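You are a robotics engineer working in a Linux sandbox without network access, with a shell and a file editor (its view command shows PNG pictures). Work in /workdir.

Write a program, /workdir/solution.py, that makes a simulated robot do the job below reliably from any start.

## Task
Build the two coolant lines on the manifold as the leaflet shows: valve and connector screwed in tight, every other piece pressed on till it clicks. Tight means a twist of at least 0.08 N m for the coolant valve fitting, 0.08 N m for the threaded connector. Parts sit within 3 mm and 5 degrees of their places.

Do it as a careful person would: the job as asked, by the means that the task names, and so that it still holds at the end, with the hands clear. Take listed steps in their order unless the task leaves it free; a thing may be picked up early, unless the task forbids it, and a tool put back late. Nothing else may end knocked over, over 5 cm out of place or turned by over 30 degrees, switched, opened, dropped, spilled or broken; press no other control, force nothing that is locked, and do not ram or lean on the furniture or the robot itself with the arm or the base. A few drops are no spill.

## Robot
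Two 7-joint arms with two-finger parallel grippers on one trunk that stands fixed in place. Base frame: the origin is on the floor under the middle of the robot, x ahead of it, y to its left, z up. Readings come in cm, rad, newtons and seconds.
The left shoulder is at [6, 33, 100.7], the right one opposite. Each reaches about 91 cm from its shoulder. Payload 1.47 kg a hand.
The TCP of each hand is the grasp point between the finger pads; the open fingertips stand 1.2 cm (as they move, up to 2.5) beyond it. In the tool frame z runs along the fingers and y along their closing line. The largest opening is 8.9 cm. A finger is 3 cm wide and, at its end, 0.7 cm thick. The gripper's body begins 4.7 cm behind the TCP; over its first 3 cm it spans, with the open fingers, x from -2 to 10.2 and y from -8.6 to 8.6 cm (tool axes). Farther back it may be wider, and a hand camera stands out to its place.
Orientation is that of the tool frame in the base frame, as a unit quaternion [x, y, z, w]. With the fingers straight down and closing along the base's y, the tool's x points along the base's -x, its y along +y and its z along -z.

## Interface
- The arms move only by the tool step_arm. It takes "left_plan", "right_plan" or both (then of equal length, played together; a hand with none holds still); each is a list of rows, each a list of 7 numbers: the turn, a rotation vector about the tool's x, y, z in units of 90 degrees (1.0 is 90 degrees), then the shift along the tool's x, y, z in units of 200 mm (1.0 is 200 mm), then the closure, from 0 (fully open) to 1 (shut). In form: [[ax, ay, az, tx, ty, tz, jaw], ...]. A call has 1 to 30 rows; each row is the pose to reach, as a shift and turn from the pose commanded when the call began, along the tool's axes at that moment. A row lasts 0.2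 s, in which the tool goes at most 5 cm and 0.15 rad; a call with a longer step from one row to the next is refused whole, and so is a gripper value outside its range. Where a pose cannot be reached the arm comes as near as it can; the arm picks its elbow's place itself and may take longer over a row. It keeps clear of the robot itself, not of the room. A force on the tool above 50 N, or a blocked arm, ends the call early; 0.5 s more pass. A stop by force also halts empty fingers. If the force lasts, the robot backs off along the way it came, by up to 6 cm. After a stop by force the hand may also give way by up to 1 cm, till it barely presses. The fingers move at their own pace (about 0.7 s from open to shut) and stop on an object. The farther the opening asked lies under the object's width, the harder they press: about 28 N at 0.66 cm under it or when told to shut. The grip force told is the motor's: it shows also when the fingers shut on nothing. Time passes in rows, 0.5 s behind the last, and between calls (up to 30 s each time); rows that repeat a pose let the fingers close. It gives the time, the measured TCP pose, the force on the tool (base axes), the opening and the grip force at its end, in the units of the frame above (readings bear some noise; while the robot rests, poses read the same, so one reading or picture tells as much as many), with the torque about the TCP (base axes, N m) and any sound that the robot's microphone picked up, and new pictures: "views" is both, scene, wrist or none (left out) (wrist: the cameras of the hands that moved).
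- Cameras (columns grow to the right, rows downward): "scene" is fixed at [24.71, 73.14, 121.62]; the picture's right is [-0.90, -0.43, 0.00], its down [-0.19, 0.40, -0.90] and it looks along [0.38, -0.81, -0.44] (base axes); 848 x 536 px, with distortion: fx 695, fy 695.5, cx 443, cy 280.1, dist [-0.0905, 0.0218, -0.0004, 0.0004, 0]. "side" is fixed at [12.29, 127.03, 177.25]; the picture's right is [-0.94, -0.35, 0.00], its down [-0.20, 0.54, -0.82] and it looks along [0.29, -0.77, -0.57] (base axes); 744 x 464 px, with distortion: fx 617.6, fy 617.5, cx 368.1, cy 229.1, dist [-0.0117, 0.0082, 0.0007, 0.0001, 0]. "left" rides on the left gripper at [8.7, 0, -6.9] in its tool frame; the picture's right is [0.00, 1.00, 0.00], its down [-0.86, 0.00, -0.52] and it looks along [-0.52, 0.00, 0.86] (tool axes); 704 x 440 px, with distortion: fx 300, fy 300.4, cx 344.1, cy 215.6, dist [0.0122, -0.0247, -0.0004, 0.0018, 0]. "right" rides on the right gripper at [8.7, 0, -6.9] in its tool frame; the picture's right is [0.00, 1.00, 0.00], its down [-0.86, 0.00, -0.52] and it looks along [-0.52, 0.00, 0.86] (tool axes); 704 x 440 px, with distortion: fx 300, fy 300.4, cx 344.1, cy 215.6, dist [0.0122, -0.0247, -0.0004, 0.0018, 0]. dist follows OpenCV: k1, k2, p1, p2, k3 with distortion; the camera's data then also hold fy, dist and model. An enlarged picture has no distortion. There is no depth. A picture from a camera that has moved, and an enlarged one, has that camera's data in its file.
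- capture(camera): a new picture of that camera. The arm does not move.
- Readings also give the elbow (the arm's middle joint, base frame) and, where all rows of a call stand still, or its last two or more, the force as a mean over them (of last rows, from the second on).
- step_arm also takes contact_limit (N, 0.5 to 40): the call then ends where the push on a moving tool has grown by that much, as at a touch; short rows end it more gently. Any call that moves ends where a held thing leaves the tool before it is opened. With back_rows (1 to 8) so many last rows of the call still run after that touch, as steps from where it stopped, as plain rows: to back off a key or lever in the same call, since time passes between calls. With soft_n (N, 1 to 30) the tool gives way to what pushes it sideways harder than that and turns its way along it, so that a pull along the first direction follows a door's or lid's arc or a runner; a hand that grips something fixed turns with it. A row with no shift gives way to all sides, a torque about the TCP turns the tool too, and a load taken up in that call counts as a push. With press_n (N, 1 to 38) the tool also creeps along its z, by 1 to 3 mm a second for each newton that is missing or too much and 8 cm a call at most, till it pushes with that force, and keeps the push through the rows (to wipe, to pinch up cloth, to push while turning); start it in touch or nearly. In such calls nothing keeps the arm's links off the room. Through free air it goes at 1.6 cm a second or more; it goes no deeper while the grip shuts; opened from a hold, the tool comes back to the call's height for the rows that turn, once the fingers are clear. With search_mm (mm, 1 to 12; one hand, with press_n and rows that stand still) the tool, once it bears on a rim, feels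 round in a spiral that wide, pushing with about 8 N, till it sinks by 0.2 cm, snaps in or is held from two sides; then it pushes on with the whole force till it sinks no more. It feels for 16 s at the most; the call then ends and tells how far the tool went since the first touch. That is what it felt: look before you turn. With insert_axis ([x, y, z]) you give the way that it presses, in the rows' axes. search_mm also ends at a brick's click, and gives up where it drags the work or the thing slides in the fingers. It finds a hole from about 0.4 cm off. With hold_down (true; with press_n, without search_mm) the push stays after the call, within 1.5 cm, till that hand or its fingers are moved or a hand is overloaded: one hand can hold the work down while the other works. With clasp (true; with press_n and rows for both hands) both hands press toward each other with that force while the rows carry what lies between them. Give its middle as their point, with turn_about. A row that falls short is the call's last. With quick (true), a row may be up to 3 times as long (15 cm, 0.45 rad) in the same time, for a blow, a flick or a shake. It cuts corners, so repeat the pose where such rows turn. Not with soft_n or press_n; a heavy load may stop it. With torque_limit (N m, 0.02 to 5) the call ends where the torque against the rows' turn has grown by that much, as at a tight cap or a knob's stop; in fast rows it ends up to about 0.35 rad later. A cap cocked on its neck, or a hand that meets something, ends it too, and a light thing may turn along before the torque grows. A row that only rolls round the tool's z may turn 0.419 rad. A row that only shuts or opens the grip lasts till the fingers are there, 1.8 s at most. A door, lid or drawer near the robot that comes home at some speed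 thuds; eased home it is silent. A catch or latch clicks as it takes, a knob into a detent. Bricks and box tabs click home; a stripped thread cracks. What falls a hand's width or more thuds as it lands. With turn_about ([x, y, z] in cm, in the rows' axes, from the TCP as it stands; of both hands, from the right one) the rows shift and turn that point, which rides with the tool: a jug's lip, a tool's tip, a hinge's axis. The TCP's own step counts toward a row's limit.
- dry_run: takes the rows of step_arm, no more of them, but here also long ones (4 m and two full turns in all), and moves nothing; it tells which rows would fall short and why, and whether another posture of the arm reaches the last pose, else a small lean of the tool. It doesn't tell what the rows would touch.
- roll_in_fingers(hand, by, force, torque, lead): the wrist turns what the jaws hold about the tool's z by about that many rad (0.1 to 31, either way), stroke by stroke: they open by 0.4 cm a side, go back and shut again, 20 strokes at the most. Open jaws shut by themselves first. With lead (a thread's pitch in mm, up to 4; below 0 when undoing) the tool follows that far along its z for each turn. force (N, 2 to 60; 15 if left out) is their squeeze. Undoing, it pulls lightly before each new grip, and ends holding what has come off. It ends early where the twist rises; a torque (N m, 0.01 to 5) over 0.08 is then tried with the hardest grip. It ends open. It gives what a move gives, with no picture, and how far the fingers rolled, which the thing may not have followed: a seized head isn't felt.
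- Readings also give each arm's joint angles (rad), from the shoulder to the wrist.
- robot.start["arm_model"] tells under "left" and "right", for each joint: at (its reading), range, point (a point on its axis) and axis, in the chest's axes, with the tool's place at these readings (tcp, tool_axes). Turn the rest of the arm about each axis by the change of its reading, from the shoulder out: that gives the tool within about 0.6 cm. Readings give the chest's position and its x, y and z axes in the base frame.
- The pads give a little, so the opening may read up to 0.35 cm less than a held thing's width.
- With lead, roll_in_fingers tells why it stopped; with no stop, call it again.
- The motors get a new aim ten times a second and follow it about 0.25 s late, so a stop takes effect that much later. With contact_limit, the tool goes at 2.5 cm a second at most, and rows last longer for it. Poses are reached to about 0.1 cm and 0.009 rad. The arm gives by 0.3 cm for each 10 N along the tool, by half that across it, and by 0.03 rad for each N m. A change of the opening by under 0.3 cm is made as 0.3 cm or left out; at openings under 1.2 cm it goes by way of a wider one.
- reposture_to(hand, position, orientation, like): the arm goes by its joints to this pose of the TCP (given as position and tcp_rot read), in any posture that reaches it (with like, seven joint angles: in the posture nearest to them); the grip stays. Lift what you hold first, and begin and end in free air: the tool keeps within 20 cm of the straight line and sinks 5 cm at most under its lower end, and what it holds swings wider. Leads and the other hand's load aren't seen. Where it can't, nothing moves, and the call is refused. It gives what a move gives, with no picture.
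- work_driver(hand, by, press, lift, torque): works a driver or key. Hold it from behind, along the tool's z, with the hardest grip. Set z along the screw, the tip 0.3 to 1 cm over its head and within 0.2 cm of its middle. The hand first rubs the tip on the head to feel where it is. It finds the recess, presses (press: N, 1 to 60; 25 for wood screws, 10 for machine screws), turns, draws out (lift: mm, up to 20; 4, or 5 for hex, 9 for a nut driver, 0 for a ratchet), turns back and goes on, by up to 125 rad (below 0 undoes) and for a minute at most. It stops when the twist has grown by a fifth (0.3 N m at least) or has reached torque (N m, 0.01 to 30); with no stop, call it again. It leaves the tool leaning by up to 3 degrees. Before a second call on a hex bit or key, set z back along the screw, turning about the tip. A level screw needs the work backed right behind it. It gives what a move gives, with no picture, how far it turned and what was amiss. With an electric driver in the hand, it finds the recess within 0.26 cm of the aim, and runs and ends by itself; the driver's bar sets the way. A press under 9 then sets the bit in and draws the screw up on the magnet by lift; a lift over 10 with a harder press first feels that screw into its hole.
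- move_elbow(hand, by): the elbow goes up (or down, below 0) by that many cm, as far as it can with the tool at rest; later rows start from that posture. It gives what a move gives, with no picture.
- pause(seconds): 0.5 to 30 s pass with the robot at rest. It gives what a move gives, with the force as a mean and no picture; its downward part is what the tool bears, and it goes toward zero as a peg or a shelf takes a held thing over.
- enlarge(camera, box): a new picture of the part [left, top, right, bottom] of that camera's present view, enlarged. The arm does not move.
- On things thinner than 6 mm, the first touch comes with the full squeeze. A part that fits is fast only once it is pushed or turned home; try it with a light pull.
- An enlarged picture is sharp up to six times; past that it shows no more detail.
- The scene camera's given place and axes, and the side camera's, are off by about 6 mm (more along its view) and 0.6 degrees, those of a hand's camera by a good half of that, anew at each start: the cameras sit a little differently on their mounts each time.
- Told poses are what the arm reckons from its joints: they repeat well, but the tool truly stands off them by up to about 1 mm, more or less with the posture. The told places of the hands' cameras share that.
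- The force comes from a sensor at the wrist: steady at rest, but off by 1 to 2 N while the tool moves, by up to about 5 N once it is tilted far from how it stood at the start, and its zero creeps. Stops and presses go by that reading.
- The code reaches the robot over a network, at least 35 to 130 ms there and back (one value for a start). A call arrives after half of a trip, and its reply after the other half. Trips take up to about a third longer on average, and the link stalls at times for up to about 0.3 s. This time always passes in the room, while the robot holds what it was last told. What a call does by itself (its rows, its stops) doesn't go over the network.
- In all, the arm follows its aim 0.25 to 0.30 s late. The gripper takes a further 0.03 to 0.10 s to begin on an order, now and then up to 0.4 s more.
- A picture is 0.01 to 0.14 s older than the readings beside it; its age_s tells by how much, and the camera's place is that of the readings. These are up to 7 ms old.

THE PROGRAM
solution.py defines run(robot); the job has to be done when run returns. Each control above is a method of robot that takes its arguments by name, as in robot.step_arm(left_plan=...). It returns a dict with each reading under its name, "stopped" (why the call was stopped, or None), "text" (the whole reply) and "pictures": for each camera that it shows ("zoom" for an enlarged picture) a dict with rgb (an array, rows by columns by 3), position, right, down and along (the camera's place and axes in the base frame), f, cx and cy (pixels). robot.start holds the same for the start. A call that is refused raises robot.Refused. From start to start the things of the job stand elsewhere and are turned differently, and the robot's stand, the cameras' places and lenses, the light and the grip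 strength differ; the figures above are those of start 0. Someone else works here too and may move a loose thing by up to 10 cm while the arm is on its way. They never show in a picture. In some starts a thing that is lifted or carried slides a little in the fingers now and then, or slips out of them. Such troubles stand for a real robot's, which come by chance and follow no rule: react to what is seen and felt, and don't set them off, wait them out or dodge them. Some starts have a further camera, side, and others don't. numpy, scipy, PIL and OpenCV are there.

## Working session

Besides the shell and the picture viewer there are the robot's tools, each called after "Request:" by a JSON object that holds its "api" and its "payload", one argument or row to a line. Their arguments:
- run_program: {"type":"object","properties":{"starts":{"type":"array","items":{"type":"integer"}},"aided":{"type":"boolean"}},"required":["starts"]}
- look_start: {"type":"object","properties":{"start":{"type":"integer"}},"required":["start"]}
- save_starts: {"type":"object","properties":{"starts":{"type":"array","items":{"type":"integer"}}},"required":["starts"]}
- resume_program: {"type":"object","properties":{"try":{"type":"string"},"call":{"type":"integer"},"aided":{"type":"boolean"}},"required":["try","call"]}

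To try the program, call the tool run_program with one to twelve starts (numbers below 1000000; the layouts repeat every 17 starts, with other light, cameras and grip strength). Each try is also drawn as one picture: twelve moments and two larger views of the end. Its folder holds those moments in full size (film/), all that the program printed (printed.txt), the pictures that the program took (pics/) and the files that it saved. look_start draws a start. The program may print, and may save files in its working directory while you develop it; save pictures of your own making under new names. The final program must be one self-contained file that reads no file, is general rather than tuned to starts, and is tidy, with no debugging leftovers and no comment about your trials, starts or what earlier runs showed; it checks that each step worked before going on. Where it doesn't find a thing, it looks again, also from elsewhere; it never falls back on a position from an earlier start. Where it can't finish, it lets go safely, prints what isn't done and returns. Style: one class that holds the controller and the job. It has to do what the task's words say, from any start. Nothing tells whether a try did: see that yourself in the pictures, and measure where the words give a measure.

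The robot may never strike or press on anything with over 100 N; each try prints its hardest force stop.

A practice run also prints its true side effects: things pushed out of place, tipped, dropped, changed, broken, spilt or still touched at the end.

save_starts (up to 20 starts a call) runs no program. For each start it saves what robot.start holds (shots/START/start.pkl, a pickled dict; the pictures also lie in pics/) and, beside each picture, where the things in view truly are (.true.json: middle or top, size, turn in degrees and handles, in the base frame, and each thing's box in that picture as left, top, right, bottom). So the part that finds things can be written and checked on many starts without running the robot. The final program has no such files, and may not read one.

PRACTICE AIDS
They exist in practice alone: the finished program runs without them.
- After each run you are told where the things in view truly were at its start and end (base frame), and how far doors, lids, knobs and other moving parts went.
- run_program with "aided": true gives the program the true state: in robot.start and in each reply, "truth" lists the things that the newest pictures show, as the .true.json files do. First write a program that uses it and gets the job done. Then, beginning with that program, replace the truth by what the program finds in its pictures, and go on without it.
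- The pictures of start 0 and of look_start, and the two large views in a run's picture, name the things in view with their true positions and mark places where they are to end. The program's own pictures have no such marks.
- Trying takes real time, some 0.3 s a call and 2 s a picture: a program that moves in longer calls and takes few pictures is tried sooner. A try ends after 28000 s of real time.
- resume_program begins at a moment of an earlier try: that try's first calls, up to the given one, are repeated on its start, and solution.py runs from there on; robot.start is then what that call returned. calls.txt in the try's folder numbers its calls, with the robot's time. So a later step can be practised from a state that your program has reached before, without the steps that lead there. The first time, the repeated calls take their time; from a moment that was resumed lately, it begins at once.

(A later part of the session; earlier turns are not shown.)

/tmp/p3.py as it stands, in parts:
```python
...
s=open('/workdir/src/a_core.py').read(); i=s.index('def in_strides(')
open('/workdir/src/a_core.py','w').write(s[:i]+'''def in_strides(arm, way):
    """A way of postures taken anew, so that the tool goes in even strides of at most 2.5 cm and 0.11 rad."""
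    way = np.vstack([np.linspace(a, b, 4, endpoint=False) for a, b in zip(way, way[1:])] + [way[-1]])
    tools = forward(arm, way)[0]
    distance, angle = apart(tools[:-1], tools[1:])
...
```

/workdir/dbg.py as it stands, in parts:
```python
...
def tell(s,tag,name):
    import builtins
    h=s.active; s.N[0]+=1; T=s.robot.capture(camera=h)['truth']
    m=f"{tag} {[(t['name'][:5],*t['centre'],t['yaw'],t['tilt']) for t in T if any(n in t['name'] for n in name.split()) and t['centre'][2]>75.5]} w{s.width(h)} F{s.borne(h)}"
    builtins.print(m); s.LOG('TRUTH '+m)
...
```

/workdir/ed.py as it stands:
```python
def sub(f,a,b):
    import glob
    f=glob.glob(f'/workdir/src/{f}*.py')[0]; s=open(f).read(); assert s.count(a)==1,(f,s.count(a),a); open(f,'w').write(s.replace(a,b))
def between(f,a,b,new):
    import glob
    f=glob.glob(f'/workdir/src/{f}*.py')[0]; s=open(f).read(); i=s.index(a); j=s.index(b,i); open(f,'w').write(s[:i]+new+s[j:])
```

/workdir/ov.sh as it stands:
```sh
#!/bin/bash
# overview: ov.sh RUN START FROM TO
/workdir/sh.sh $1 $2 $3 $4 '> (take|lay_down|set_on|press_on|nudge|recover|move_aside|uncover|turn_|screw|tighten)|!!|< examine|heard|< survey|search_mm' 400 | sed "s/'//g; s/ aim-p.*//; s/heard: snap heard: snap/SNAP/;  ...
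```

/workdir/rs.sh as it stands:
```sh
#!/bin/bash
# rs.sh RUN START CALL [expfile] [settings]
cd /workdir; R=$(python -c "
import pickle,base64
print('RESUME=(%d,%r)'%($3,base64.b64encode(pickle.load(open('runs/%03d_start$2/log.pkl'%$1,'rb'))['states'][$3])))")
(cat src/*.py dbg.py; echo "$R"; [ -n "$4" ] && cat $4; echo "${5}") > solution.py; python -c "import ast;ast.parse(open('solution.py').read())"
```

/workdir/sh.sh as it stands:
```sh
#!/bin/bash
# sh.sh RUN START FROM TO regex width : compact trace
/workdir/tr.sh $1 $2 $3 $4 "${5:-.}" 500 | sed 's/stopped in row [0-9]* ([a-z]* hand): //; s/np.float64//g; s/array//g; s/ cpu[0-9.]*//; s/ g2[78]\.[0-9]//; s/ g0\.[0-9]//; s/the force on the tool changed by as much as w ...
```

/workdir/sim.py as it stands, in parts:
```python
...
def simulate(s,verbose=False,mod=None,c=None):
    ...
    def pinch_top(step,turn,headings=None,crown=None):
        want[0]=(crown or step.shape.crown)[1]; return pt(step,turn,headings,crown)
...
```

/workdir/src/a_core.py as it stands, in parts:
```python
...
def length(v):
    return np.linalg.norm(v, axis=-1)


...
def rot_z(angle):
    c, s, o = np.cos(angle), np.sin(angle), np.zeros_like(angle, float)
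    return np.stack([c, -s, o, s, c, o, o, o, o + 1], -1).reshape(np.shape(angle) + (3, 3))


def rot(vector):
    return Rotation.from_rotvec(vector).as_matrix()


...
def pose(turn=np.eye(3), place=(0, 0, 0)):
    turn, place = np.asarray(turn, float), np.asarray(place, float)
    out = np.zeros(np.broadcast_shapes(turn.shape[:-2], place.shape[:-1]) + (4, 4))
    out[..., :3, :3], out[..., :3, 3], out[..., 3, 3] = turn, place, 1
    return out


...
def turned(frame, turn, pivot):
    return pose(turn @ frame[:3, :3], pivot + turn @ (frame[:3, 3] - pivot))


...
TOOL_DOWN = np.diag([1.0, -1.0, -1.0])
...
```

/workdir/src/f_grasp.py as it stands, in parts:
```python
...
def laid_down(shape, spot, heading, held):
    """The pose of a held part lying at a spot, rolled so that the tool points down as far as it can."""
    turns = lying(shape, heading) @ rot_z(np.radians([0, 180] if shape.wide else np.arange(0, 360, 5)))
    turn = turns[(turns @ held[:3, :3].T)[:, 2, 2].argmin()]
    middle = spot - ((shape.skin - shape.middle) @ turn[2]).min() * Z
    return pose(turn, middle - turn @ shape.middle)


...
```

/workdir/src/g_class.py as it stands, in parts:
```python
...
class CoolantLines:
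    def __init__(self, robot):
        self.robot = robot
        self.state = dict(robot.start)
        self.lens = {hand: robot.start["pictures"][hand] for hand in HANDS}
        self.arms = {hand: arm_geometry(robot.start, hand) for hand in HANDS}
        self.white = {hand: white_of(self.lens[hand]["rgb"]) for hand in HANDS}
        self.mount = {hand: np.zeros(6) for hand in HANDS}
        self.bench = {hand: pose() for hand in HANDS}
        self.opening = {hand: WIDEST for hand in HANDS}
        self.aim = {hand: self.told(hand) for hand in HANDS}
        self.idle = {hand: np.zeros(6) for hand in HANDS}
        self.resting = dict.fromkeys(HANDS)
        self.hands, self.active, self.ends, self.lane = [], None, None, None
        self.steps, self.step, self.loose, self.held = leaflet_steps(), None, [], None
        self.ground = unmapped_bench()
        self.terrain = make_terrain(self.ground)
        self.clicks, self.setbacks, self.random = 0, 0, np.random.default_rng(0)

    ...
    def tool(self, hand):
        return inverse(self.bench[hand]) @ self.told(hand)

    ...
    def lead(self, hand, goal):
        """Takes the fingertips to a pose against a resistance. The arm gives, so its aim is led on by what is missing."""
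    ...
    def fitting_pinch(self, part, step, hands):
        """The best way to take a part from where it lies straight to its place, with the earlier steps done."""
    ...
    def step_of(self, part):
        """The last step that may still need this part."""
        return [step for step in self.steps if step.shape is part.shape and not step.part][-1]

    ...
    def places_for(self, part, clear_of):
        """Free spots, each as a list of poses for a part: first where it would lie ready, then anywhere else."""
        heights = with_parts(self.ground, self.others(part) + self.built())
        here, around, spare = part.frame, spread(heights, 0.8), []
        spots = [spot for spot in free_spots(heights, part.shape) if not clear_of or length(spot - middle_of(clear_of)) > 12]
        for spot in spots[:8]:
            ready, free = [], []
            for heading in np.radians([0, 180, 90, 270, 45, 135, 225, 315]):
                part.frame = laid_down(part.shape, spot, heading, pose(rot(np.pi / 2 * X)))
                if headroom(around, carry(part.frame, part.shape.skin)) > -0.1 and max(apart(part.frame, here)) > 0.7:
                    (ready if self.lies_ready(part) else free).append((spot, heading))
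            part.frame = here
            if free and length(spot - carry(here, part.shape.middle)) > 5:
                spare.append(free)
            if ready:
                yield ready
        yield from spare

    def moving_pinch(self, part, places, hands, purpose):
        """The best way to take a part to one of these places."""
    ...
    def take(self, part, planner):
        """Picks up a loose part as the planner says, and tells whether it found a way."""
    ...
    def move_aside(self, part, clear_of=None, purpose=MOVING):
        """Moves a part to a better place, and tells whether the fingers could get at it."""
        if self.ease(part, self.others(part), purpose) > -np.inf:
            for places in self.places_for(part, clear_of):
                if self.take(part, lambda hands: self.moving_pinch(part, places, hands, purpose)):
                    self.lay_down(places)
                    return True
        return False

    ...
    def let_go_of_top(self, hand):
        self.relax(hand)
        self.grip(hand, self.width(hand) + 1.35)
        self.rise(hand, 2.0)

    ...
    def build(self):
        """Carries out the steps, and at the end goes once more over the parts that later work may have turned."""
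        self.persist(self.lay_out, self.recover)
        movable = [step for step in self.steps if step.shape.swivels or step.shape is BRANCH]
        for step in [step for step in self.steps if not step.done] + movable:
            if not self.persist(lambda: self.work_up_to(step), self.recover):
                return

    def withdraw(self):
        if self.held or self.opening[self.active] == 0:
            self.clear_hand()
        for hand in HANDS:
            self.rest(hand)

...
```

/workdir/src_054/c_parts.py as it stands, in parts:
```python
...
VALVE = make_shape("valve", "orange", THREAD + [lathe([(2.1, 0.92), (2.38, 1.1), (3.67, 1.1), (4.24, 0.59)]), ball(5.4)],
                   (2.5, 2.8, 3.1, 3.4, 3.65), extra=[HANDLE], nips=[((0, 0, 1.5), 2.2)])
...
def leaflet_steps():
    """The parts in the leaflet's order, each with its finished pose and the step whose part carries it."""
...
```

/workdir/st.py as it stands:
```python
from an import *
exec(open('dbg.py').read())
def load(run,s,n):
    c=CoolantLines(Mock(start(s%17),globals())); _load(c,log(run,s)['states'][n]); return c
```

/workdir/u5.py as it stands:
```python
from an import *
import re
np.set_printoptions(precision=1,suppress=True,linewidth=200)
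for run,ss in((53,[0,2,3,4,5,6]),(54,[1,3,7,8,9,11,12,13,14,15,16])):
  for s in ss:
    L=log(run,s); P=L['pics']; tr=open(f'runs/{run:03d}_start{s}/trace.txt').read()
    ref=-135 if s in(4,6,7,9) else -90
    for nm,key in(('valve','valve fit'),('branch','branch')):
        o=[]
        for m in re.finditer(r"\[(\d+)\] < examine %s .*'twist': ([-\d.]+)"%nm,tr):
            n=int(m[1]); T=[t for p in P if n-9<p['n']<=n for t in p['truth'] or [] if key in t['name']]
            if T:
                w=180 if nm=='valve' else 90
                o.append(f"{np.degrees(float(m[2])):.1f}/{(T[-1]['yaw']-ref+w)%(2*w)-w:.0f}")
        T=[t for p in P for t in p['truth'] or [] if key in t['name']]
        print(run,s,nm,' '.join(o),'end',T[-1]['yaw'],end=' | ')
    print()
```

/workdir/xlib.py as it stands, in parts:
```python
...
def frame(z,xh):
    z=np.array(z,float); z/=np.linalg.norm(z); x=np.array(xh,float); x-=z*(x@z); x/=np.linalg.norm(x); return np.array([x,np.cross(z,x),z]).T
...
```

```bash
cd /workdir && cat src/c_parts.py; cat > u13.py <<'E'
from sim import *
class Stop(Exception): pass
n=[0]
def mod(c):
    ld=c.lay_down
    def lay(places):
        nm=c.held.part.shape.name; hp=c.held.pose.copy()
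        ld(places); p=c.loose[-1]
        if nm=='valve':
            pl=c.fitting_pinch(p,c.step_of(p),c.hands)
            print('laid',[round(float(np.degrees(h))) for _,h in places],p.frame.round(2)[:3].tolist(),pl and pl.merit,'held',hp[:3].round(2).tolist())
            print('   canon',[laid_down(p.shape,s,h,pose(rot(np.pi/2*X)))[:3].round(2).tolist() for s,h in places])
            n[0]+=1
            if n[0]>2: raise Stop
    c.lay_down=lay
print(simulate(13,False,mod)[0][-300:])
E
export OMP_NUM_THREADS=1 OPENBLAS_NUM_THREADS=1; python u13.py
```

```text
# ---------------------------------------------------------------- the parts

def lathe(profile, sides=28, at=0.0):
    angles = np.arange(sides) * 2 * np.pi / sides
    return np.array([(at + r * np.cos(a), r * np.sin(a), z) for z, r in profile for a in angles])


def ball(top, at=0.0):
    return lathe([(top - 0.6 + 0.75 * np.sin(a), 0.75 * np.cos(a)) for a in np.linspace(-0.927, 0.927, 9)], 20, at)


def tube(begin, end):
    knob = lathe([(0.56 * np.sin(a), 0.56 * np.cos(a)) for a in np.linspace(-1.2, 1.2, 5)], 12)[:, [0, 2, 1]]
    return np.vstack([knob + (begin[0], 0, begin[1]), knob + (end[0], 0, end[1])])


def hose(beads):
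    return [piece + 1.7 * i * Z for i in range(beads) for piece in (lathe([(0, 1), (0.82, 1), (1.58, 0.46)]), ball(2.6))]


def skin_of(piece):
    """Points a finger's margin apart all over a convex piece."""
    corners = piece[ConvexHull(piece).simplices]
    shares = np.array([(i, j, 12 - i - j) for i in range(13) for j in range(13 - i)]) / 12
    points = (shares @ corners).reshape(-1, 3)
    return points[np.unique(np.round(points / 0.14), axis=0, return_index=True)[1]]


def make_shape(name, colour, pieces, waist, crown=None, lie=90, wide=False, swivels=False, extra=(), nips=()):
    """A part as convex pieces.

    The waist lists the heights at which pads hold it for fitting. Nips are lesser places to take it by, as a point
    and a width along x. The crown is the fingertips' height and the width along y when it is taken from above.
    Lie is how far it is tipped when it lies on its side. A part that swivels can still be aimed once it is on.
    """
    points = np.vstack(pieces)
    ends, height = np.cumsum([len(piece) for piece in pieces]), points[:, 2].max()
    return Record(name=name, colour=colour, points=points, pieces=list(zip([0, *ends], ends)), height=height,
                  middle=height / 2 * Z, radius=length(points - height / 2 * Z).max(), waist=np.outer(waist, Z),
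                  crown=crown or (height - 1.25, 1.45), lie=np.radians(lie), wide=wide, swivels=swivels, nips=nips,
                  skin=np.vstack([skin_of(piece) for piece in [*pieces, *extra]]))


THREAD = [lathe([(0, 0.61), (0.9, 0.61)]), lathe([(0.9, 1.1), (2.1, 1.1)], 6)]
HANDLE = box_points((-0.35, -2.1, 2.25), (0.35, -1.45, 3.9), 0.35)
LEVER = np.vstack([box_points((-0.24, -2.04, 2.3), (0.24, -1.48, 3.86), 0.12),
                   lathe([(-1.15, 0.43), (-1.3, 0.43), (-1.45, 0.43)], 16)[:, [0, 2, 1]] + 3.08 * Z])
MOUTH = [lathe([(3.08, 0.3), (3.6, 0.26)], 12, at) for at in (-1.42, 1.42)]
FORK = [piece for s in (1, -1)
        for piece in (tube((0, 1.54), (1.88 * s, 2.28)), tube((2 * s, 2.47), (2 * s, 3.3)), ball(4.5, 2 * s))]
BEAD_WAISTS = (1.7 * np.arange(4)[:, None] + [0.1, 0.4, 0.7]).ravel()
VALVE = make_shape("valve", "orange", THREAD + [lathe([(2.1, 0.92), (2.38, 1.1), (3.67, 1.1), (4.24, 0.59)]), ball(5.4)],
                   (2.5, 2.8, 3.1, 3.4, 3.65), extra=[HANDLE], nips=[((0, 0, 1.5), 2.2)])
CONNECTOR = make_shape("connector", "orange", THREAD + [lathe([(2.1, 0.59), (2.6, 0.59)]), ball(3.6)],
                       (1.0, 1.25, 1.5, 1.75, 2.0), nips=[((0, 0, 3.0), 1.5)])
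SHORT_HOSE = make_shape("short hose", "blue", hose(2), BEAD_WAISTS[:6], nips=[((0, 0, 3.7), 1.5)])
LONG_HOSE = make_shape("long hose", "blue", hose(4), BEAD_WAISTS)
BRANCH = make_shape("branch", "orange", [lathe([(0, 1), (0.9, 1), (1.5, 0.62)])] + FORK, (3.9,), (1.7, 1.12), 95,
                    wide=True, nips=[((0, 0, 0.45), 2.0), ((2, 0, 3.9), 1.5), ((-2, 0, 3.9), 1.5)])
ROUND_NOZZLE = make_shape("round nozzle", "orange", [lathe([(0, 1), (0.8, 1), (3.2, 0.36)])], (0.1, 0.3, 0.5, 0.7),
                          (2.3, 1.15), 106, swivels=True)
FLAT_NOZZLE = make_shape("flat nozzle", "orange",
                         [lathe([(0, 1.02), (0.86, 0.99)]), np.vstack([lathe([(0.86, 0.93)]), *MOUTH])],
                         (0.15, 0.3, 0.45, 0.6, 0.75), (2.8, 0.92), 105, wide=True, swivels=True)

SOCKET_DEPTH, JOINT, SEATED = 0.9, 0.3 * Z, 0.15
THREAD_DEPTH, LEAD_IN = 0.9, 0.5
THREAD_TURNS, THREAD_PITCH_MM = 3, 1.4


def leaflet_steps():
    """The parts in the leaflet's order, each with its finished pose and the step whose part carries it."""
    steps = []
    for shape, under, offset in ((VALVE, None, PORTS[0]), (CONNECTOR, None, PORTS[1]), (SHORT_HOSE, 1, 0 * Y),
                                 (BRANCH, 2, 0 * Y), (ROUND_NOZZLE, 3, -2 * Y), (ROUND_NOZZLE, 3, 2 * Y),
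                                 (LONG_HOSE, 0, 0 * Y), (FLAT_NOZZLE, 6, 0 * Y)):
        below = None if under is None else steps[under]
        foot = offset + (below.frame[:3, 3] + (below.shape.height - SOCKET_DEPTH) * Z if below else -THREAD_DEPTH * Z)
        steps.append(Record(shape=shape, frame=pose(rot_z(-np.pi / 2), foot), below=below, part=None,
                            fast=False, done=False))
    return steps


def middle_of(part):
    return carry(part.frame, part.shape.middle)


def distance_between(part, other):
    return length(middle_of(part) - middle_of(other))


def lying(shape, heading):
    """The turn of a part that lies on its side with its top toward a heading."""
    return rot_z(heading + np.pi / 2) @ rot(shape.lie * X)


laid [180, 135, 225] [[-0.41, 0.58, -0.71, 14.51], [-0.41, 0.58, 0.71, -8.71], [0.82, 0.57, 0.0, 1.39]] None held [[0.53, 0.36, -0.77, 0.25], [0.57, -0.82, -0.0, 0.0], [-0.63, -0.43, -0.64, 3.03]]
   canon [[[0.0, -0.0, -1.0, 15.3], [1.0, 0.0, 0.0, -6.8], [0.0, -1.0, 0.0, 1.1]], [[0.71, -0.0, -0.71, 14.51], [0.71, 0.0, 0.71, -8.71], [0.0, -1.0, 0.0, 1.1]], [[-0.71, -0.0, -0.71, 14.51], [0.71, -0.0, -0.71, -4.89], [0.0, -1.0, 0.0, 1.1]]]
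laid [180, 135, 225] [[0.0, 0.0, -1.0, 15.3], [-0.57, 0.82, 0.0, -6.8], [0.82, 0.57, 0.0, 1.39]] None held [[0.55, 0.38, -0.74, 0.39], [0.57, -0.82, -0.0, -0.0], [-0.61, -0.43, -0.67, 2.48]]
   canon [[[0.0, -0.0, -1.0, 15.3], [1.0, 0.0, 0.0, -6.8], [0.0, -1.0, 0.0, 1.1]], [[0.71, -0.0, -0.71, 14.51], [0.71, 0.0, 0.71, -8.71], [0.0, -1.0, 0.0, 1.1]], [[-0.71, -0.0, -0.71, 14.51], [0.71, -0.0, -0.71, -4.89], [0.0, -1.0, 0.0, 1.1]]]
laid [180, 135, 225] [[0.0, 0.0, -1.0, 15.3], [-0.57, 0.82, 0.0, -6.8], [0.82, 0.57, 0.0, 1.39]] None held [[0.55, 0.38, -0.74, 0.39], [0.57, -0.82, -0.0, 0.0], [-0.61, -0.43, -0.67, 2.48]]
   canon [[[0.0, -0.0, -1.0, 15.3], [1.0, 0.0, 0.0, -6.8], [0.0, -1.0, 0.0, 1.1]], [[0.71, -0.0, -0.71, 14.51], [0.71, 0.0, 0.71, -8.71], [0.0, -1.0, 0.0, 1.1]], [[-0.71, -0.0, -0.71, 14.51], [0.71, -0.0, -0.71, -4.89], [0.0, -1.0, 0.0, 1.1]]]
 "<string>", line 776, in <genexpr>
  File "<string>", line 702, in move_aside
  File "/workdir/sim.py", line 92, in g
    t=time.process_time(); r=f(*a); m=fmt(a,r)
                             ~^^^^
  File "/workdir/u13.py", line 14, in lay
    if n[0]>2: raise Stop
               ^^^^^^^^^^
Stop
```

```bash
cd /workdir && cat > e19.py <<'E'
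from ed import *
sub('g','''        for spot in spots[:8]:
            ready, free = [], []
            for heading in np.radians([0, 180, 90, 270, 45, 135, 225, 315]):
                part.frame = laid_down(part.shape, spot, heading, pose(rot(np.pi / 2 * X)))
''','''        for spot in sorted(spots[:8], key=lambda spot: sum(shape is part.shape and length(spot - old) < 2 for shape, old in self.laid)):
            ready, free = [], []
            for heading in np.radians([0, 180, 90, 270, 45, 135, 225, 315]):
                part.frame = laid_down(part.shape, spot, heading, pose(TOOL_DOWN.T) @ here)
''')
sub('g','''                if self.take(part, lambda hands: self.moving_pinch(part, places, hands, purpose)):
''','''                if self.take(part, lambda hands: self.moving_pinch(part, places, hands, purpose)):
                    self.laid.append((part.shape, places[0][0]))
''')
sub('g','''self.steps, self.step, self.loose, self.held = leaflet_steps(), None, [], None''','''self.steps, self.step, self.loose, self.held, self.laid = leaflet_steps(), None, [], None, []''')
E
python e19.py; export OMP_NUM_THREADS=1 OPENBLAS_NUM_THREADS=1; timeout 570 python sim.py '[13,0,1,3,4,7,8,9,10]' | cut -c1-220
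```

```text
13 OK  rows4283 cpu77 y-40.9 carry n422 high110 front19 mv:bra mv:rou mv:rou mv:val mv:con mv:val mv:val mv:val mv:val mv:val mv:val !the fingers cannot get at the valve. VAL CON SHO BRA ROU ROU LON FLA BRA ROU ROU FLA
 0 OK  rows3396 cpu42 y-40.2 carry n390 high100 front24 mv:bra mv:fla mv:rou mv:sho mv:con VAL CON SHO BRA ROU ROU LON FLA BRA ROU ROU FLA
 1 OK  rows3297 cpu49 y-41.5 carry n320 high92 front9 mv:bra mv:fla mv:rou mv:rou mv:sho VAL CON SHO BRA ROU ROU LON FLA BRA ROU ROU FLA
 3 OK  rows3150 cpu38 y-37.8 carry n298 high99 front4 mv:bra push:fla[2. 5.] mv:fla mv:val VAL CON SHO BRA ROU ROU LON FLA BRA ROU ROU FLA
 4 OK  rows3353 cpu40 y-39.1 carry n363 high133 front10 mv:bra mv:rou mv:rou mv:con mv:val VAL CON SHO BRA ROU ROU LON FLA BRA ROU ROU FLA
 7 OK  rows3208 cpu39 y-38.9 carry n307 high128 front22 mv:bra mv:rou mv:rou mv:con mv:sho VAL CON SHO BRA ROU ROU LON FLA BRA ROU ROU FLA
 8 OK  rows3547 cpu44 y-35.3 carry n333 high73 front6 mv:val mv:rou mv:fla push:rou[0. 5.] push:rou[-1. -2.] mv:rou mv:con VAL CON SHO BRA ROU ROU LON FLA BRA ROU ROU FLA
 9 OK  rows3226 cpu40 y-39.3 carry n361 high117 front5 mv:fla mv:rou mv:rou mv:con mv:bra VAL CON SHO BRA ROU ROU LON FLA BRA ROU ROU FLA
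10 OK  rows3401 cpu58 y-41.6 carry n295 high86 front7 push:bra[-0. -8.] mv:bra mv:val push:con[ 3. -7.] mv:lon VAL CON SHO BRA ROU ROU LON FLA BRA ROU ROU FLA
```

```bash
cd /workdir && ./ov.sh 54 13 800 900; ./ov.sh 54 8 700 800;  ./ov.sh 54 8 1180 1300; python u5.py 2>&1 | tail -15 | cut -c1-200
```

```text
[804] > set_on flat nozzle
[834] s r p[-1.37 3.57 13.53] F[0.9 0.1 24.7] Tz-0.01 w1.99 SNAP
[845] < examine flat nozzle {0.595, aside: 0.124, high: 0.02, tilt: 0.04, twist: -0.054
[845] > press_on flat nozzle
[863] < examine flat nozzle {0.61, aside: 0.131, high: 0.121, tilt: 0.02, twist: -0.005
[869] < examine round nozzle {0.727, aside: 0.161, high: 0.053, tilt: 0.025, twist: 0.0
[877] < examine round nozzle {0.739, aside: 0.031, high: -0.015, tilt: 0.022, twist: 0.0
[883] < examine flat nozzle {0.583, aside: 0.053, high: 0.162, tilt: 0.029, twist: 0.008
[886] !! Both coolant lines are built.
[712] s l p[-1.95 -5.24 13.58] F[0.6 0.2 16.2] Tz-0.01 w1.99 SNAP
[729] < examine round nozzle {0.725, aside: 0.221, high: -0.148, tilt: 0.012, twist: 0.0
[729] > take round nozzle
[729] > move_aside round nozzle
[729] > uncover round nozzle
[729] > nudge round nozzle
[729] !! Setback: the fingers cannot get at the round nozzle.
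[729] > recover 
[775] < survey [(fla, 0.87), (rou, 0.82), (lon, 0.78)]
[775] > take round nozzle
[775] > move_aside round nozzle
[775] > uncover round nozzle
[775] > nudge round nozzle
[1187] < examine long hose {0.783, aside: 0.212, high: -0.081, tilt: 0.009, twist: 0.0
[1187] > take flat nozzle
[1205] > set_on flat nozzle
[1236] s r p[-1.34 3.52 13.24] F[-1. 1.4 21.7] Tz-0.34 w1.99 SNAP
[1245] < examine flat nozzle {0.573, aside: 0.186, high: -0.055, tilt: 0.022, twist: -0.014
[1252] < examine round nozzle {0.737, aside: 0.323, high: -0.138, tilt: 0.017, twist: 0.0
[1258] < examine round nozzle {0.723, aside: 0.134, high: -0.109, tilt: 0.027, twist: -0.0
[1265] < examine flat nozzle {0.501, aside: 0.188, high: -0.142, tilt: 0.02, twist: -0.003
[1267] !! Both coolant lines are built.
53 3 valve -133.7/-129 -14.2/-15 15.5/15 7.1/6 -0.1/0 end -90.0 | 53 3 branch -8.8/-10 0.7/0 end 90.0 | 
53 4 valve 2.6/3 14.6/15 5.7/6 0.9/1 end -134.0 | 53 4 branch -0.6/-1 -0.5/0 end 45.0 | 
53 5 valve -78.1/-78 14.7/15 5.4/4 1.3/1 end -89.0 | 53 5 branch 10.4/10 0.2/0 end 90.0 | 
53 6 valve -147.5/-148 -31.8/-32 13.9/14 10.2/10 1.7/1 end -133.0 | 53 6 branch 0.5/1 0.2/1 end 46.0 | 
54 1 valve -135.1/-130 -12.3/-13 16.0/16 7.4/7 0.1/0 end -90.0 | 54 1 branch -0.6/-1 -0.3/0 end 90.0 | 
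54 3 valve -121.7/-121 -6.0/-6 14.0/14 6.7/6 0.5/0 end -90.0 | 54 3 branch  end 113.0 | 
54 7 valve -97.1/-98 11.6/11 -2.8/-3 end -138.0 | 54 7 branch  end 97.0 | 
54 8 valve -102.7/-104 11.2/11 15.4/16 6.6/5 1.8/1 end -89.0 | 54 8 branch -3.4/-3 -1.0/0 end 93.0 | 
54 9 valve -120.8/-120 -14.9/-15 15.4/15 8.9/8 1.7/1 end -134.0 | 54 9 branch  end -45.0 | 
54 11 valve -139.5/-140 -21.8/-22 13.5/15 10.5/10 -0.3/0 end -90.0 | 54 11 branch 3.3/3 0.7/0 end 90.0 | 
54 12 valve -143.6/-144 -29.8/-30 16.3/16 14.5/14 3.7/4 3.9/4 end -86.0 | 54 12 branch -0.1/0 0.7/1 end 91.0 | 
54 13 valve -72.9/-74 13.4/13 5.6/3 -0.5/-1 end -91.0 | 54 13 branch -1.0/-1 0.9/0 end 93.0 | 
54 14 valve -145.4/-147 -32.9/-33 15.0/15 7.8/8 1.5/2 end -88.0 | 54 14 branch 1.5/1 0.1/0 end 90.0 | 
54 15 valve -84.1/-85 16.6/17 9.9/10 2.9/3 3.0/3 end -87.0 | 54 15 branch 0.5/1 -0.3/0 end 90.0 | 
54 16 valve -88.1/-88 14.6/14 8.0/8 0.2/0 end -90.0 | 54 16 branch 1.9/2 -0.1/0 end 90.0 | 
```

```bash
cd /workdir && cat > e20.py <<'E'
from ed import *
sub('f','''    turn = turns[(turns @ held[:3, :3].T)[:, 2, 2].argmin()]
''','''    if shape is VALVE:  # Its handle comes to rest on the bench.
        turns = turns[turns[:, 2, 1] < 0.42]
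    turn = turns[(turns @ held[:3, :3].T)[:, 2, 2].argmin()]
''')
E
python e20.py; export OMP_NUM_THREADS=1 OPENBLAS_NUM_THREADS=1; timeout 570 python sim.py '[13,12,15,11]' | cut -c1-220; cat > x2.py <<'E'
def EXP(s,robot):
    tell(s,'before','branch round')
    st=s.steps[3]; nz=s.steps[4]; foot=st.frame[:3,3]
    hand = s.pinch_top(nz, 0.15 * Z, headings=(90, 270))[0]
    s.lead(hand, turned(s.tool(hand), rot_z(0.15), foot)); s.let_go_of_top(hand)
    tell(s,'twisted','branch round')
    s.build(); s.withdraw()
E
./rs.sh 54 13 877 x2.py 'TRIES=4'
```

```text
13 OK  rows3278 cpu38 y-40.6 carry n326 high71 front4 mv:bra mv:rou mv:rou mv:val mv:con VAL CON SHO BRA ROU ROU LON FLA BRA ROU ROU FLA
12 OK  rows3258 cpu40 y-39.2 carry n344 high88 front25 mv:bra mv:val mv:rou mv:rou mv:con VAL CON SHO BRA ROU ROU LON FLA BRA ROU ROU FLA
15 OK  rows3670 cpu54 y-40.7 carry n385 high99 front31 mv:bra mv:val mv:rou mv:rou mv:con mv:fla mv:lon VAL CON SHO BRA ROU ROU LON FLA BRA ROU ROU FLA
11 OK  rows3532 cpu39 y-36.8 carry n333 high66 front7 mv:fla mv:val mv:rou mv:rou mv:con VAL CON SHO BRA ROU ROU LON FLA BRA ROU ROU FLA
```

Request:
{"api": "resume_program", "payload": {
  "try": "054_start13",
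  "call": 877,
  "aided": true
}}

```text
start 13: the program ran to its end; ended at 2034 s after 176 calls; force stops 0; side effects: none; picture: runs/057_start13/film.png
truly, at the start (base frame, cm): coolant valve fitting middle [74.1, 16.3, 73.3], turned -68.0 degrees; threaded connector middle [73.9, -24.9, 73.0], turned 0.0 degrees; short hose piece middle [65.1, 10.6, 73.4], turned -155.0 degrees; two-way branch middle [61.7, 19.0, 73.9], turned 108.0 degrees; round nozzle middle [59.8, 4.2, 72.8], turned 155.0 degrees; round nozzle middle [63.5, -17.0, 72.8], turned -121.0 degrees; long hose piece middle [53.4, -37.3, 73.0], turned 87.0 degrees; flat nozzle middle [71.0, -18.8, 72.8], turned 137.0 degrees; knurled chuck nut middle [58.2, 31.7, 74.3], turned -90.0 degrees; hose board middle [65.2, 19.0, 73.0], turned -93.0 degrees; depth stop middle [64.8, 31.7, 74.5], turned -90.0 degrees; chuck parts board middle [64.0, 31.7, 73.2], turned -90.0 degrees; long steel blank middle [70.6, 31.7, 77.2], turned -90.0 degrees; hose board middle [63.0, -28.5, 73.0], turned -95.0 degrees; spares box middle [62.0, -42.8, 74.2], turned 4.0 degrees
truly, at the end (base frame, cm): coolant valve fitting middle [61.5, -1.2, 77.4], turned -91.0 degrees; threaded connector middle [62.0, -8.4, 76.5], turned -112.0 degrees; short hose piece middle [62.0, -8.4, 79.6], turned -129.0 degrees; two-way branch middle [62.0, -8.4, 83.1], turned 94.0 degrees; round nozzle middle [62.2, -10.4, 86.0], turned -95.0 degrees; round nozzle middle [61.8, -6.4, 86.0], turned 171.0 degrees; long hose piece middle [62.0, -1.2, 83.1], turned -178.0 degrees; flat nozzle middle [62.0, -1.2, 87.8], turned 90.0 degrees; knurled chuck nut middle [58.2, 31.7, 74.3], turned -90.0 degrees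; spares box middle [62.0, -42.8, 74.2], turned 4.0 degrees; depth stop middle [64.8, 31.7, 74.5], turned -90.0 degrees; hose board middle [63.0, -28.5, 73.0], turned -95.0 degrees; spares box middle [63.0, -51.8, 74.2], turned -3.0 degrees; chuck parts board middle [64.0, 31.7, 73.2], turned -90.0 degrees; long steel blank middle [70.6, 31.7, 77.2], turned -90.0 degrees
before [('two-w', 62.0, -8.4, 83.1, 93.0, 0), ('round', 62.1, -10.4, 86.0, -97.0, 1), ('round', 61.9, -6.4, 86.0, 169.0, 1)] w8.87 F[ 0.1   0.3   0.2  -0.05  0.    0.01]
twisted [('two-w', 62.0, -8.4, 83.1, 94.0, 0), ('round', 62.2, -10.4, 86.0, -95.0, 3), ('round', 61.8, -6.4, 86.0, 171.0, 1)] w2.32 F[0. 0. 0. 0. 0. 0.]
[919] Setback: the branch does not stand in its place.
[965] Setback: the branch is not to be found.
[1007] Setback: the branch is not to be found.
[1051] Setback: the branch is not to be found.
calls 1053 clock 2034 cpu 47
```

```bash
cd /workdir && ./sh.sh 57 13 877 922 . 170 | grep -v "go r\|go l\|elbow"; cat src/d_fit.py
```

```text
[883] s r p[0.1 -5.57 20.22] F[0. 0.3 0.1] Tz-0.04 w2.49 aim-p[-0. 0.02 -0.02] n2 q[0.08 0.55 0.41 1.46 -0.23 1.2 0.52]
[884] s r {cl8} p[0.15 -5.58 18.39] F[0.1 0.2 0.] Tz-0.04 w2.49 aim-p[-0.03 0.05 -0.04] n3 q[0.08 0.56 0.4 1.49 -0.24 1.16 0.52]
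[885] s r {cl8} p[0.16 -5.57 17.23] F[0.1 0.1 0.2] Tz-0.03 w2.49 aim-p[-0.06 0.02 -0.03] n5 q[0.08 0.58 0.39 1.51 -0.24 1.13 0.53]
[886] s r p[0.15 -5.57 17.23] F[0. 0.6 0.] Tz-0.03 w1.08 aim-p[0.01 -0. 0.] n2 q[0.08 0.58 0.39 1.51 -0.24 1.13 0.53]
[887] s r p[0.33 -5.48 17.29] F[-2.8 -0.8 2.8] Tz-0.12 w1.04 aim-p[0.11 -0.04 -0.06] n3 q[0.07 0.59 0.41 1.49 -0.26 1.15 0.39]
[888] s r p[0.35 -5.5 17.29] F[-3.4 -0.5 2.6] Tz-0.11 w1.04 aim-p[0.2 -0.07 -0.06] n2 q[0.07 0.59 0.42 1.49 -0.26 1.15 0.39]
[889] s r p[0.39 -5.5 17.3] F[-5.1 -1.09 3.3] Tz-0.08 w1.04 aim-p[0.25 -0.09 -0.07] n2 q[0.07 0.6 0.42 1.48 -0.26 1.15 0.39]
[890] s r p[0.43 -5.52 17.29] F[-6.2 -0.59 3.6] Tz-0.05 w1.04 aim-p[0.27 -0.1 -0.06] n2 q[0.07 0.6 0.42 1.48 -0.26 1.15 0.38]
[891] s r p[0.43 -5.52 17.29] F[-6.1 -0.59 3.5] Tz-0.04 w1.04 aim-p[0.31 -0.11 -0.06] n2 q[0.07 0.6 0.42 1.48 -0.26 1.15 0.38]
[892] s r p[0.44 -5.53 17.28] F[-6.1 -0.39 3.6] Tz-0.03 w1.04 aim-p[0.33 -0.11 -0.05] n2 q[0.07 0.6 0.42 1.47 -0.26 1.16 0.38]
[893] s r p[0.37 -5.55 17.28] F[-1.3 -0.4 0.3] Tz-0.05 w1.04 aim-p[0.07 0.02 0.] n2 q[0.07 0.6 0.42 1.48 -0.25 1.15 0.38]
[894] s r p[0.37 -5.55 17.28] F[0. 0.6 0.] Tz-0.04 w2.32 aim-p[0. 0. 0.] n2 q[0.07 0.6 0.42 1.48 -0.25 1.15 0.38]
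[895] s r {cl8} p[0.38 -5.5 19.94] F[0. 0.1 0.1] Tz-0.04 w2.32 aim-p[-0.01 -0.05 0.02] n3 q[0.07 0.57 0.42 1.44 -0.23 1.22 0.37]
[896] TRUTH twisted [('two-w', 62.0, -8.4, 83.1, 94.0, 0), ('round', 62.2, -10.4, 86.0, -95.0, 3), ('round', 61.8, -6.4, 86.0, 171.0, 1)] w2.32 F[0. 0. 0. 0. 0. 0.]
[896] > carry_out flat nozzle
[896] > examine flat nozzle
[905] < examine flat nozzle {'score': 0.542, 'aside': 0.087, 'high': -0.13, 'tilt': 0.023, 'twist': 0.005, 'askew': 0.024}
[905] > carry_out branch
[905] > aim_branch branch
[905] > examine branch
[919] !! Setback: the branch does not stand in its place.
[919] > recover 
[920] > survey 
# ---------------------------------------------------------------- fitting parts to their outlines

def paint(view, colour):
    """Where a view shows orange or blue plastic, and points along that area's outline."""
    if colour not in view.paints:
        r, g, b = np.moveaxis(view.soft, -1, 0)
        if colour == "orange":
            strength, pure = r - 1.15 * g, (g < 0.63 * r) & (b < 0.55 * r) & (g - b < 0.45 * (r - b)) & (r > 25)
        else:
            strength, pure = b - 1.15 * r, (r < 0.62 * b) & (g - r < 0.54 * (b - r)) & (b > 20)
        near = disc(3)
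        level = cv2.GaussianBlur(cv2.dilate(strength, near) + cv2.erode(strength, near), (0, 0), 1.5) / 2
        pure = cv2.morphologyEx(pure.astype(np.uint8), cv2.MORPH_OPEN, disc(1))
        mask = (cv2.erode(pure, disc(2)) > 0) | (cv2.dilate(pure, disc(2)) > 0) & (strength > level)
        mask = cv2.GaussianBlur(mask.astype(np.float32), (0, 0), 1.0)
        loops = cv2.findContours((mask > 0.5).astype(np.uint8), cv2.RETR_LIST, cv2.CHAIN_APPROX_NONE)[0]
        loops = [loop[:, 0] for loop in loops if len(loop) > 30] + [np.zeros((0, 2), int)]
        stride = max(1, int(view.focal / 250))
        steps = np.concatenate([length(np.roll(loop, -stride, 0) - loop)[::stride] for loop in loops])
        x, y = np.concatenate([loop[::stride] for loop in loops]).T
        slope = np.stack(np.gradient(mask)[::-1], -1)[y, x]
        normals = -unit(slope)
        pixels = np.stack([x, y], -1) + normals * ((mask[y, x] - 0.5) / np.maximum(length(slope), 0.2))[:, None]
        whole = cv2.erode(view.open.astype(np.uint8), disc(3), borderValue=0)[y, x] > 0
        view.paints[colour] = Record(mask=mask, pixels=pixels[whole], normals=normals[whole], steps=steps[whole])
    return view.paints[colour]


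def hulls(shape, flat):
    """For each convex piece of a shape, the indices of the projected points on its outline."""
    flat = flat.astype(np.float32)
    return [cv2.convexHull(flat[low:high], returnPoints=False)[:, 0] + low for low, high in shape.pieces]


def silhouette(shape, flat, size):
    image = np.zeros(size, np.uint8)
    for hull in hulls(shape, flat):
        cv2.fillConvexPoly(image, np.round(flat[hull] * 16).astype(np.int32), 1, shift=4)
    return image


def gaps(shape, frame, view, pixels):
    """How far pixels lie outside a posed shape's outline, in cm; with the outline's points and normals there."""
    points = carry(frame, shape.points)
    flat = project(view, points)
    loops = hulls(shape, flat)
    first, second = np.concatenate(loops), np.concatenate([np.append(loop[1:], loop[0]) for loop in loops])
    sizes = [len(loop) for loop in loops]
    edges = flat[second] - flat[first]
    normals = unit(edges[:, ::-1] * [1, -1])
    beyond = pixels @ normals.T - (flat[first] * normals).sum(1)
    piece = np.maximum.reduceat(beyond, np.cumsum([0] + sizes[:-1]), axis=1).argmin(1)
    edge = np.where(np.repeat(np.arange(len(sizes)), sizes) == piece[:, None], beyond, -np.inf).argmax(1)
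    share = np.clip(((pixels - flat[first[edge]]) * edges[edge]).sum(1) / ((edges[edge] ** 2).sum(1) + 1e-9), 0, 1)
    spots = points[first[edge]] + share[:, None] * (points[second[edge]] - points[first[edge]])
    scale = carry(view.to_camera, spots)[:, 2] / view.focal
    return Record(gap=beyond[np.arange(len(edge)), edge] * scale, spots=spots, normals=normals[edge], scale=scale)


def evidence(shape, frame, views, others=(), reach=1.0):
    """The outline points of each view that lie near a posed shape and that other parts do not account for."""
    found = []
    middle = carry(frame, shape.middle)
    for view in views:
        seen, depth = paint(view, shape.colour), carry(view.to_camera, middle)[2]
        near = np.flatnonzero(length(seen.pixels - project(view, middle)) * depth < 1.3 * (shape.radius + reach) * view.focal)
        if len(near):
            near = near[gaps(shape, frame, view, seen.pixels[near]).gap < reach]
        for other in others:
            if len(near) and length(other.frame[:3, 3] - middle) < 14:
                near = near[gaps(other.shape, other.frame, view, seen.pixels[near]).gap > 0.1]
        if len(near) > 10:
            thin = len(near) // 160 + 1
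            near = near[::thin]
            found.append(Record(view=view, pixels=seen.pixels[near], normals=seen.normals[near],
                                steps=seen.steps[near] * thin))
    return found


def fit(shape, frame, found, spreads=(0.5, 0.4, 0.3, 0.2, 0.15, 0.1, 0.07, 0.07), hold=None):
    """Moves a shape onto outline points. Hold gives rows that a step from the first pose should keep at zero."""
    moved = np.zeros(6)
    for spread in spreads:
        middle = carry(frame, shape.middle)
        left, right = np.diag([0.05] * 3 + [0.15] * 3), np.zeros(6)
        if hold is not None:
            left, right = left + hold.T @ hold, -hold.T @ hold @ moved
        for seen in found:
            view, at = seen.view, gaps(shape, frame, seen.view, seen.pixels)
            tilt = (at.normals * (seen.pixels - view.centre)).sum(1, keepdims=True) / view.focal
            push = np.hstack([at.normals, -tilt]) @ view.to_camera[:3, :3]
            rows = np.hstack([push, np.cross(at.spots - middle, push)])
            weight = (seen.steps * at.scale * np.maximum(0, (at.normals * seen.normals).sum(1)) ** 2
                      / (1 + (at.gap / spread) ** 2) ** 2 * 0.1 / (0.05 + at.scale))
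            left, right = left + rows.T @ (rows * weight[:, None]), right + rows.T @ (weight * at.gap)
        step = np.linalg.solve(left, right)
        step /= max(1, length(step[:3]) / 0.7, length(step[3:]) / 0.3)
        frame, moved = shifted(turned(frame, rot(step[3:]), middle), step[:3]), moved + step
    return frame


def agreement(shape, frame, found):
    """The share of a posed shape's outline that the views confirm, less the outline that they show inside it.

    Each view may be off by a little.
    """
    shares = []
    for seen in found:
        view, at = seen.view, gaps(shape, frame, seen.view, seen.pixels)
        flat = project(view, carry(frame, shape.points))
        zoom = 60 / np.ptp(flat, axis=0).max()
        image = silhouette(shape, (flat - flat.min(0)) * zoom + 2, (65, 65))
        loop = max(cv2.findContours(image, cv2.RETR_EXTERNAL, cv2.CHAIN_APPROX_NONE)[0], key=len)[:, 0]
        visible = cv2.remap(view.open.astype(np.float32), *((loop - 2) / zoom + flat.min(0)).T[:, None].astype(np.float32), 0).mean()
        slack, facing = 0.045 + 0.35 * at.scale, (at.normals * seen.normals).sum(1) > 0.6
        for _ in range(3):
            weighted = at.normals.T * seen.steps * at.scale * facing / (1 + (at.gap / 0.2) ** 2) ** 2
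            at.gap -= at.normals @ np.linalg.solve(weighted @ at.normals + 1.5 * np.eye(2), weighted @ at.gap)
        along = np.exp(-(at.gap / slack) ** 2 / 2) * facing
        inside = np.clip(-at.gap / slack / 2 - 1, 0, 1)
        if visible > 0.6:
            shares.append(seen.steps @ (along - 0.4 * inside) * zoom / cv2.arcLength(loop, True) / visible)
    return float(np.mean(sorted(shares)[-3:])) if shares else 0.0


def coverage(shape, frame, view, heights=None):
    """The share of a posed shape's area that has its colour, as far as the fingers and a map leave it in view."""
    area = (silhouette(shape, project(view, carry(frame, shape.points)), view.open.shape) > 0) & view.open
    if heights is not None:
        spots = on_level(view, np.argwhere(area)[:, None, ::-1], carry(frame, shape.middle)[2])
        area[area] = headroom(heights, spots + np.linspace(0.04, 0.6, 30)[:, None] * (view.eye - spots)) > 0
    return paint(view, shape.colour).mask[area].mean() if area.sum() > 50 else 1.0


def turn_to_handle(frame, views):
    """A valve's frame, rolled about its axis to where the views show the black handle."""
    rolls = np.radians(np.arange(0, 360, 2))
    points, middle = carry(frame @ pose(rot_z(rolls)), LEVER), carry(frame, 3 * Z)
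    around = carry(frame, lathe([(height, 2.9) for height in (1.5, 3.3, 5.1)]))[None]
    floor = np.clip(carry(frame, VALVE.points)[:, 2].min(), 0, BOARD_TOP)
    score = 5 * np.minimum(0, points[..., 2].min(1) - floor + 0.15)
    for view in views:
        orange = paint(view, "orange").mask
        plain = (sample(view, orange, around) < 0.1) & (sample(view, view.open, around) > 0.9)
        if plain.sum() > 30:
            tone = view.soft.mean(-1) + 2 * np.ptp(view.soft, axis=-1)
            dark = np.clip((1 - tone / min(0.85 * np.median(sample(view, tone, around)[plain]), 75)) / 0.15, -1, 1)
            sight = unit(view.eye - middle)
            only_across = 30 * np.vstack([np.eye(6)[3:], [*sight, 0, 0, 0]])
            shift = (fit(VALVE, frame, evidence(VALVE, frame, [view], (), 0.3), (0.1, 0.05), only_across) - frame)[:3, 3]
            hidden = ((points - middle) @ sight < 0.3) * sample(view, orange, points + shift)
            seen = sample(view, dark * view.open, points + shift) * (1 - hidden)
            score = score + seen.mean(1) * min(1, view.focal / length(view.eye - middle) / 30)
    near = np.cos(rolls - rolls[score.argmax()]) > 0.8
    weight = near * np.maximum(0, score - score.max() + 0.15 * (score.max() - np.median(score)) + 1e-6)
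    return frame @ pose(rot_z(np.angle(weight @ np.exp(1j * rolls))))


def refine(part, views, others, reach=0.5, hold=None):
    """Fits a part anew to the views, and tells how well they agree with it."""
    for spreads in ((reach, reach / 2, 0.2, 0.15), (0.15, 0.1, 0.07, 0.07, 0.05)):
        found = evidence(part.shape, part.frame, views, others, max(0.4, spreads[0]))
        part.frame = fit(part.shape, part.frame, found, spreads, hold)
        if part.shape is VALVE:
            part.frame = turn_to_handle(part.frame, views)
    return agreement(part.shape, part.frame, found)


def unexplained(view, colour, parts):
    mask = paint(view, colour).mask.copy()
    for part in parts:
        flat = project(view, carry(part.frame, part.shape.points))
        if abs(flat).max() < 5000:
            mask[cv2.dilate(silhouette(part.shape, flat, mask.shape), disc(2)) > 0] = 0
    return mask


def guesses(shapes, view, mask, middle, radius):
    """Likely poses of shapes within one patch of colour, from sliding their outlines over it."""
    step = 0.15
    sight = unit(middle - view.eye)
    across = unit(np.cross(sight, view.to_camera[0, :3]))
    axes = np.array([across, np.cross(sight, across)])
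    ticks = step * np.arange(-int((radius + 2) / step), int((radius + 2) / step) + 1)
    plane = middle + np.stack(np.meshgrid(ticks, ticks), -1) @ axes
    patch, out = sample(view, mask, plane), []
    for shape in shapes:
        half, ranked = int(shape.radius / step) + 5, []
        turns = [lying(shape, heading) for heading in np.radians(np.arange(0, 360, 10))]
        turns += [rot_z(heading) @ flip for flip in (np.eye(3), TOOL_DOWN)
                  for heading in np.radians(np.arange(0, 180, 20 if shape.wide else 180))]
        if middle[2] > BLOCK_TOP:
            turns += [rot_z(heading) @ rot(0.6 * X) for heading in np.radians(np.arange(0, 360, 20))]
        for turn in turns:
            image = silhouette(shape, (shape.points - shape.middle) @ turn.T @ axes.T / step + half, (2 * half + 1,) * 2)
            inner, outer = image - 0.7 * cv2.erode(image, disc(2)), cv2.dilate(image, disc(2)) - image
            match = cv2.filter2D(patch, -1, inner / inner.sum() - outer / outer.sum(), borderType=cv2.BORDER_CONSTANT)
            _, score, _, (column, row) = cv2.minMaxLoc(match)
            ranked.append((score, turn, plane[row, column]))
        kept = []
        for score, turn, place in sorted(ranked, key=lambda entry: -entry[0]):
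            if score > 0.33 and len(kept) < 3 and all(angle_between(turn[:, 2], old[:, 2]) > 0.6 for old in kept):
                kept.append(turn)
                height = middle[2] + abs(turn[2, 2]) * max(0, shape.height / 2 - 1.3)
                out.append(Record(shape=shape, frame=pose(turn, on_level(view, project(view, place), height) - turn @ shape.middle)))
    return out


def find_parts(views, area, wanted, known):
    """Finds the wanted shapes among the orange and blue patches on an area of the bench, or else on what stands there."""
    wanted, found = list(wanted), []
    for height, colour, _ in product((1.3, 4.8, 8.0, 11.5, 15.0), ("orange", "blue"), range(3)):
        shapes = list({shape.name: shape for shape in wanted if shape.colour == colour}.values())
        if not shapes:
            continue
        level, visible = FLOOR + height * Z, [flattened(view, view.open, height) for view in views]
        masks = [unexplained(view, colour, known + found) for view in views]
        painted = sum(flattened(view, mask, height) * seen for view, mask, seen in zip(views, masks, visible))
        patches = opened(area & (painted > 0.3 * sum(visible) + 0.2) & ((height < 5) | (length(FLOOR) < 9)), 0.4)
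        options = []
        for cells in patches_of(spread(patches, 0.4)):
            middle = level[cells].mean(0)
            steep = [seen[cells].mean() ** 2 * unit(view.eye - middle)[2] for view, seen in zip(views, visible)]
            best = int(np.argmax(steep))
            options += guesses(shapes, views[best], masks[best], middle, length(level[cells] - middle).max())
        for option in options:
            seen = evidence(option.shape, option.frame, views, known + found)
            option.frame = fit(option.shape, option.frame, seen)
            option.score = agreement(option.shape, option.frame, seen)
        while options:
            options = [option for option in options if option.score > 0.42 and option.shape.name in [s.name for s in wanted]
                       and -0.7 < carry(option.frame, option.shape.points)[:, 2].min() < height + 3]
            if options:
                best = options.pop(int(np.argmax([(o.score - 0.35) * o.shape.radius ** 0.5 for o in options])))
                best.score = refine(best, views, known + found, 0.3)
                wanted.pop([shape.name for shape in wanted].index(best.shape.name))
                found.append(best)
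            for option in options:
                if length(option.frame[:3, 3] - best.frame[:3, 3]) < 12:
                    option.score = agreement(option.shape, option.frame, evidence(option.shape, option.frame, views, known + found))
    return found
```

```bash
cd /workdir && python - <<'E'
from st import *
for r,s in ((54,13),(54,8)):
    last=None
    for p in log(r,s)['pics']:
        for t in p['truth'] or []:
            if 'branch' in t['name'] and t['centre'][2]>82.5 and t['centre'][2]<83.6:
                v=(t['yaw'],t['tilt'],t['centre'])
                if v!=last: print(r,s,p['n'],p['tag'],v)
                last=v
E
```

```text
54 13 567 carry_out/examine/close_views (89.0, 0, [62.0, -8.4, 83.2])
54 13 590 carry_out/examine/close_views (90.0, 0, [62.0, -8.4, 83.1])
54 13 716 carry_out/examine/close_views (93.0, 0, [62.0, -8.4, 83.1])
54 8 635 carry_out/examine/close_views (87.0, 0, [62.0, -8.4, 83.2])
54 8 658 carry_out/examine/close_views (90.0, 0, [62.0, -8.4, 83.1])
54 8 1116 carry_out/examine/close_views (93.0, 0, [62.0, -8.4, 83.1])
```

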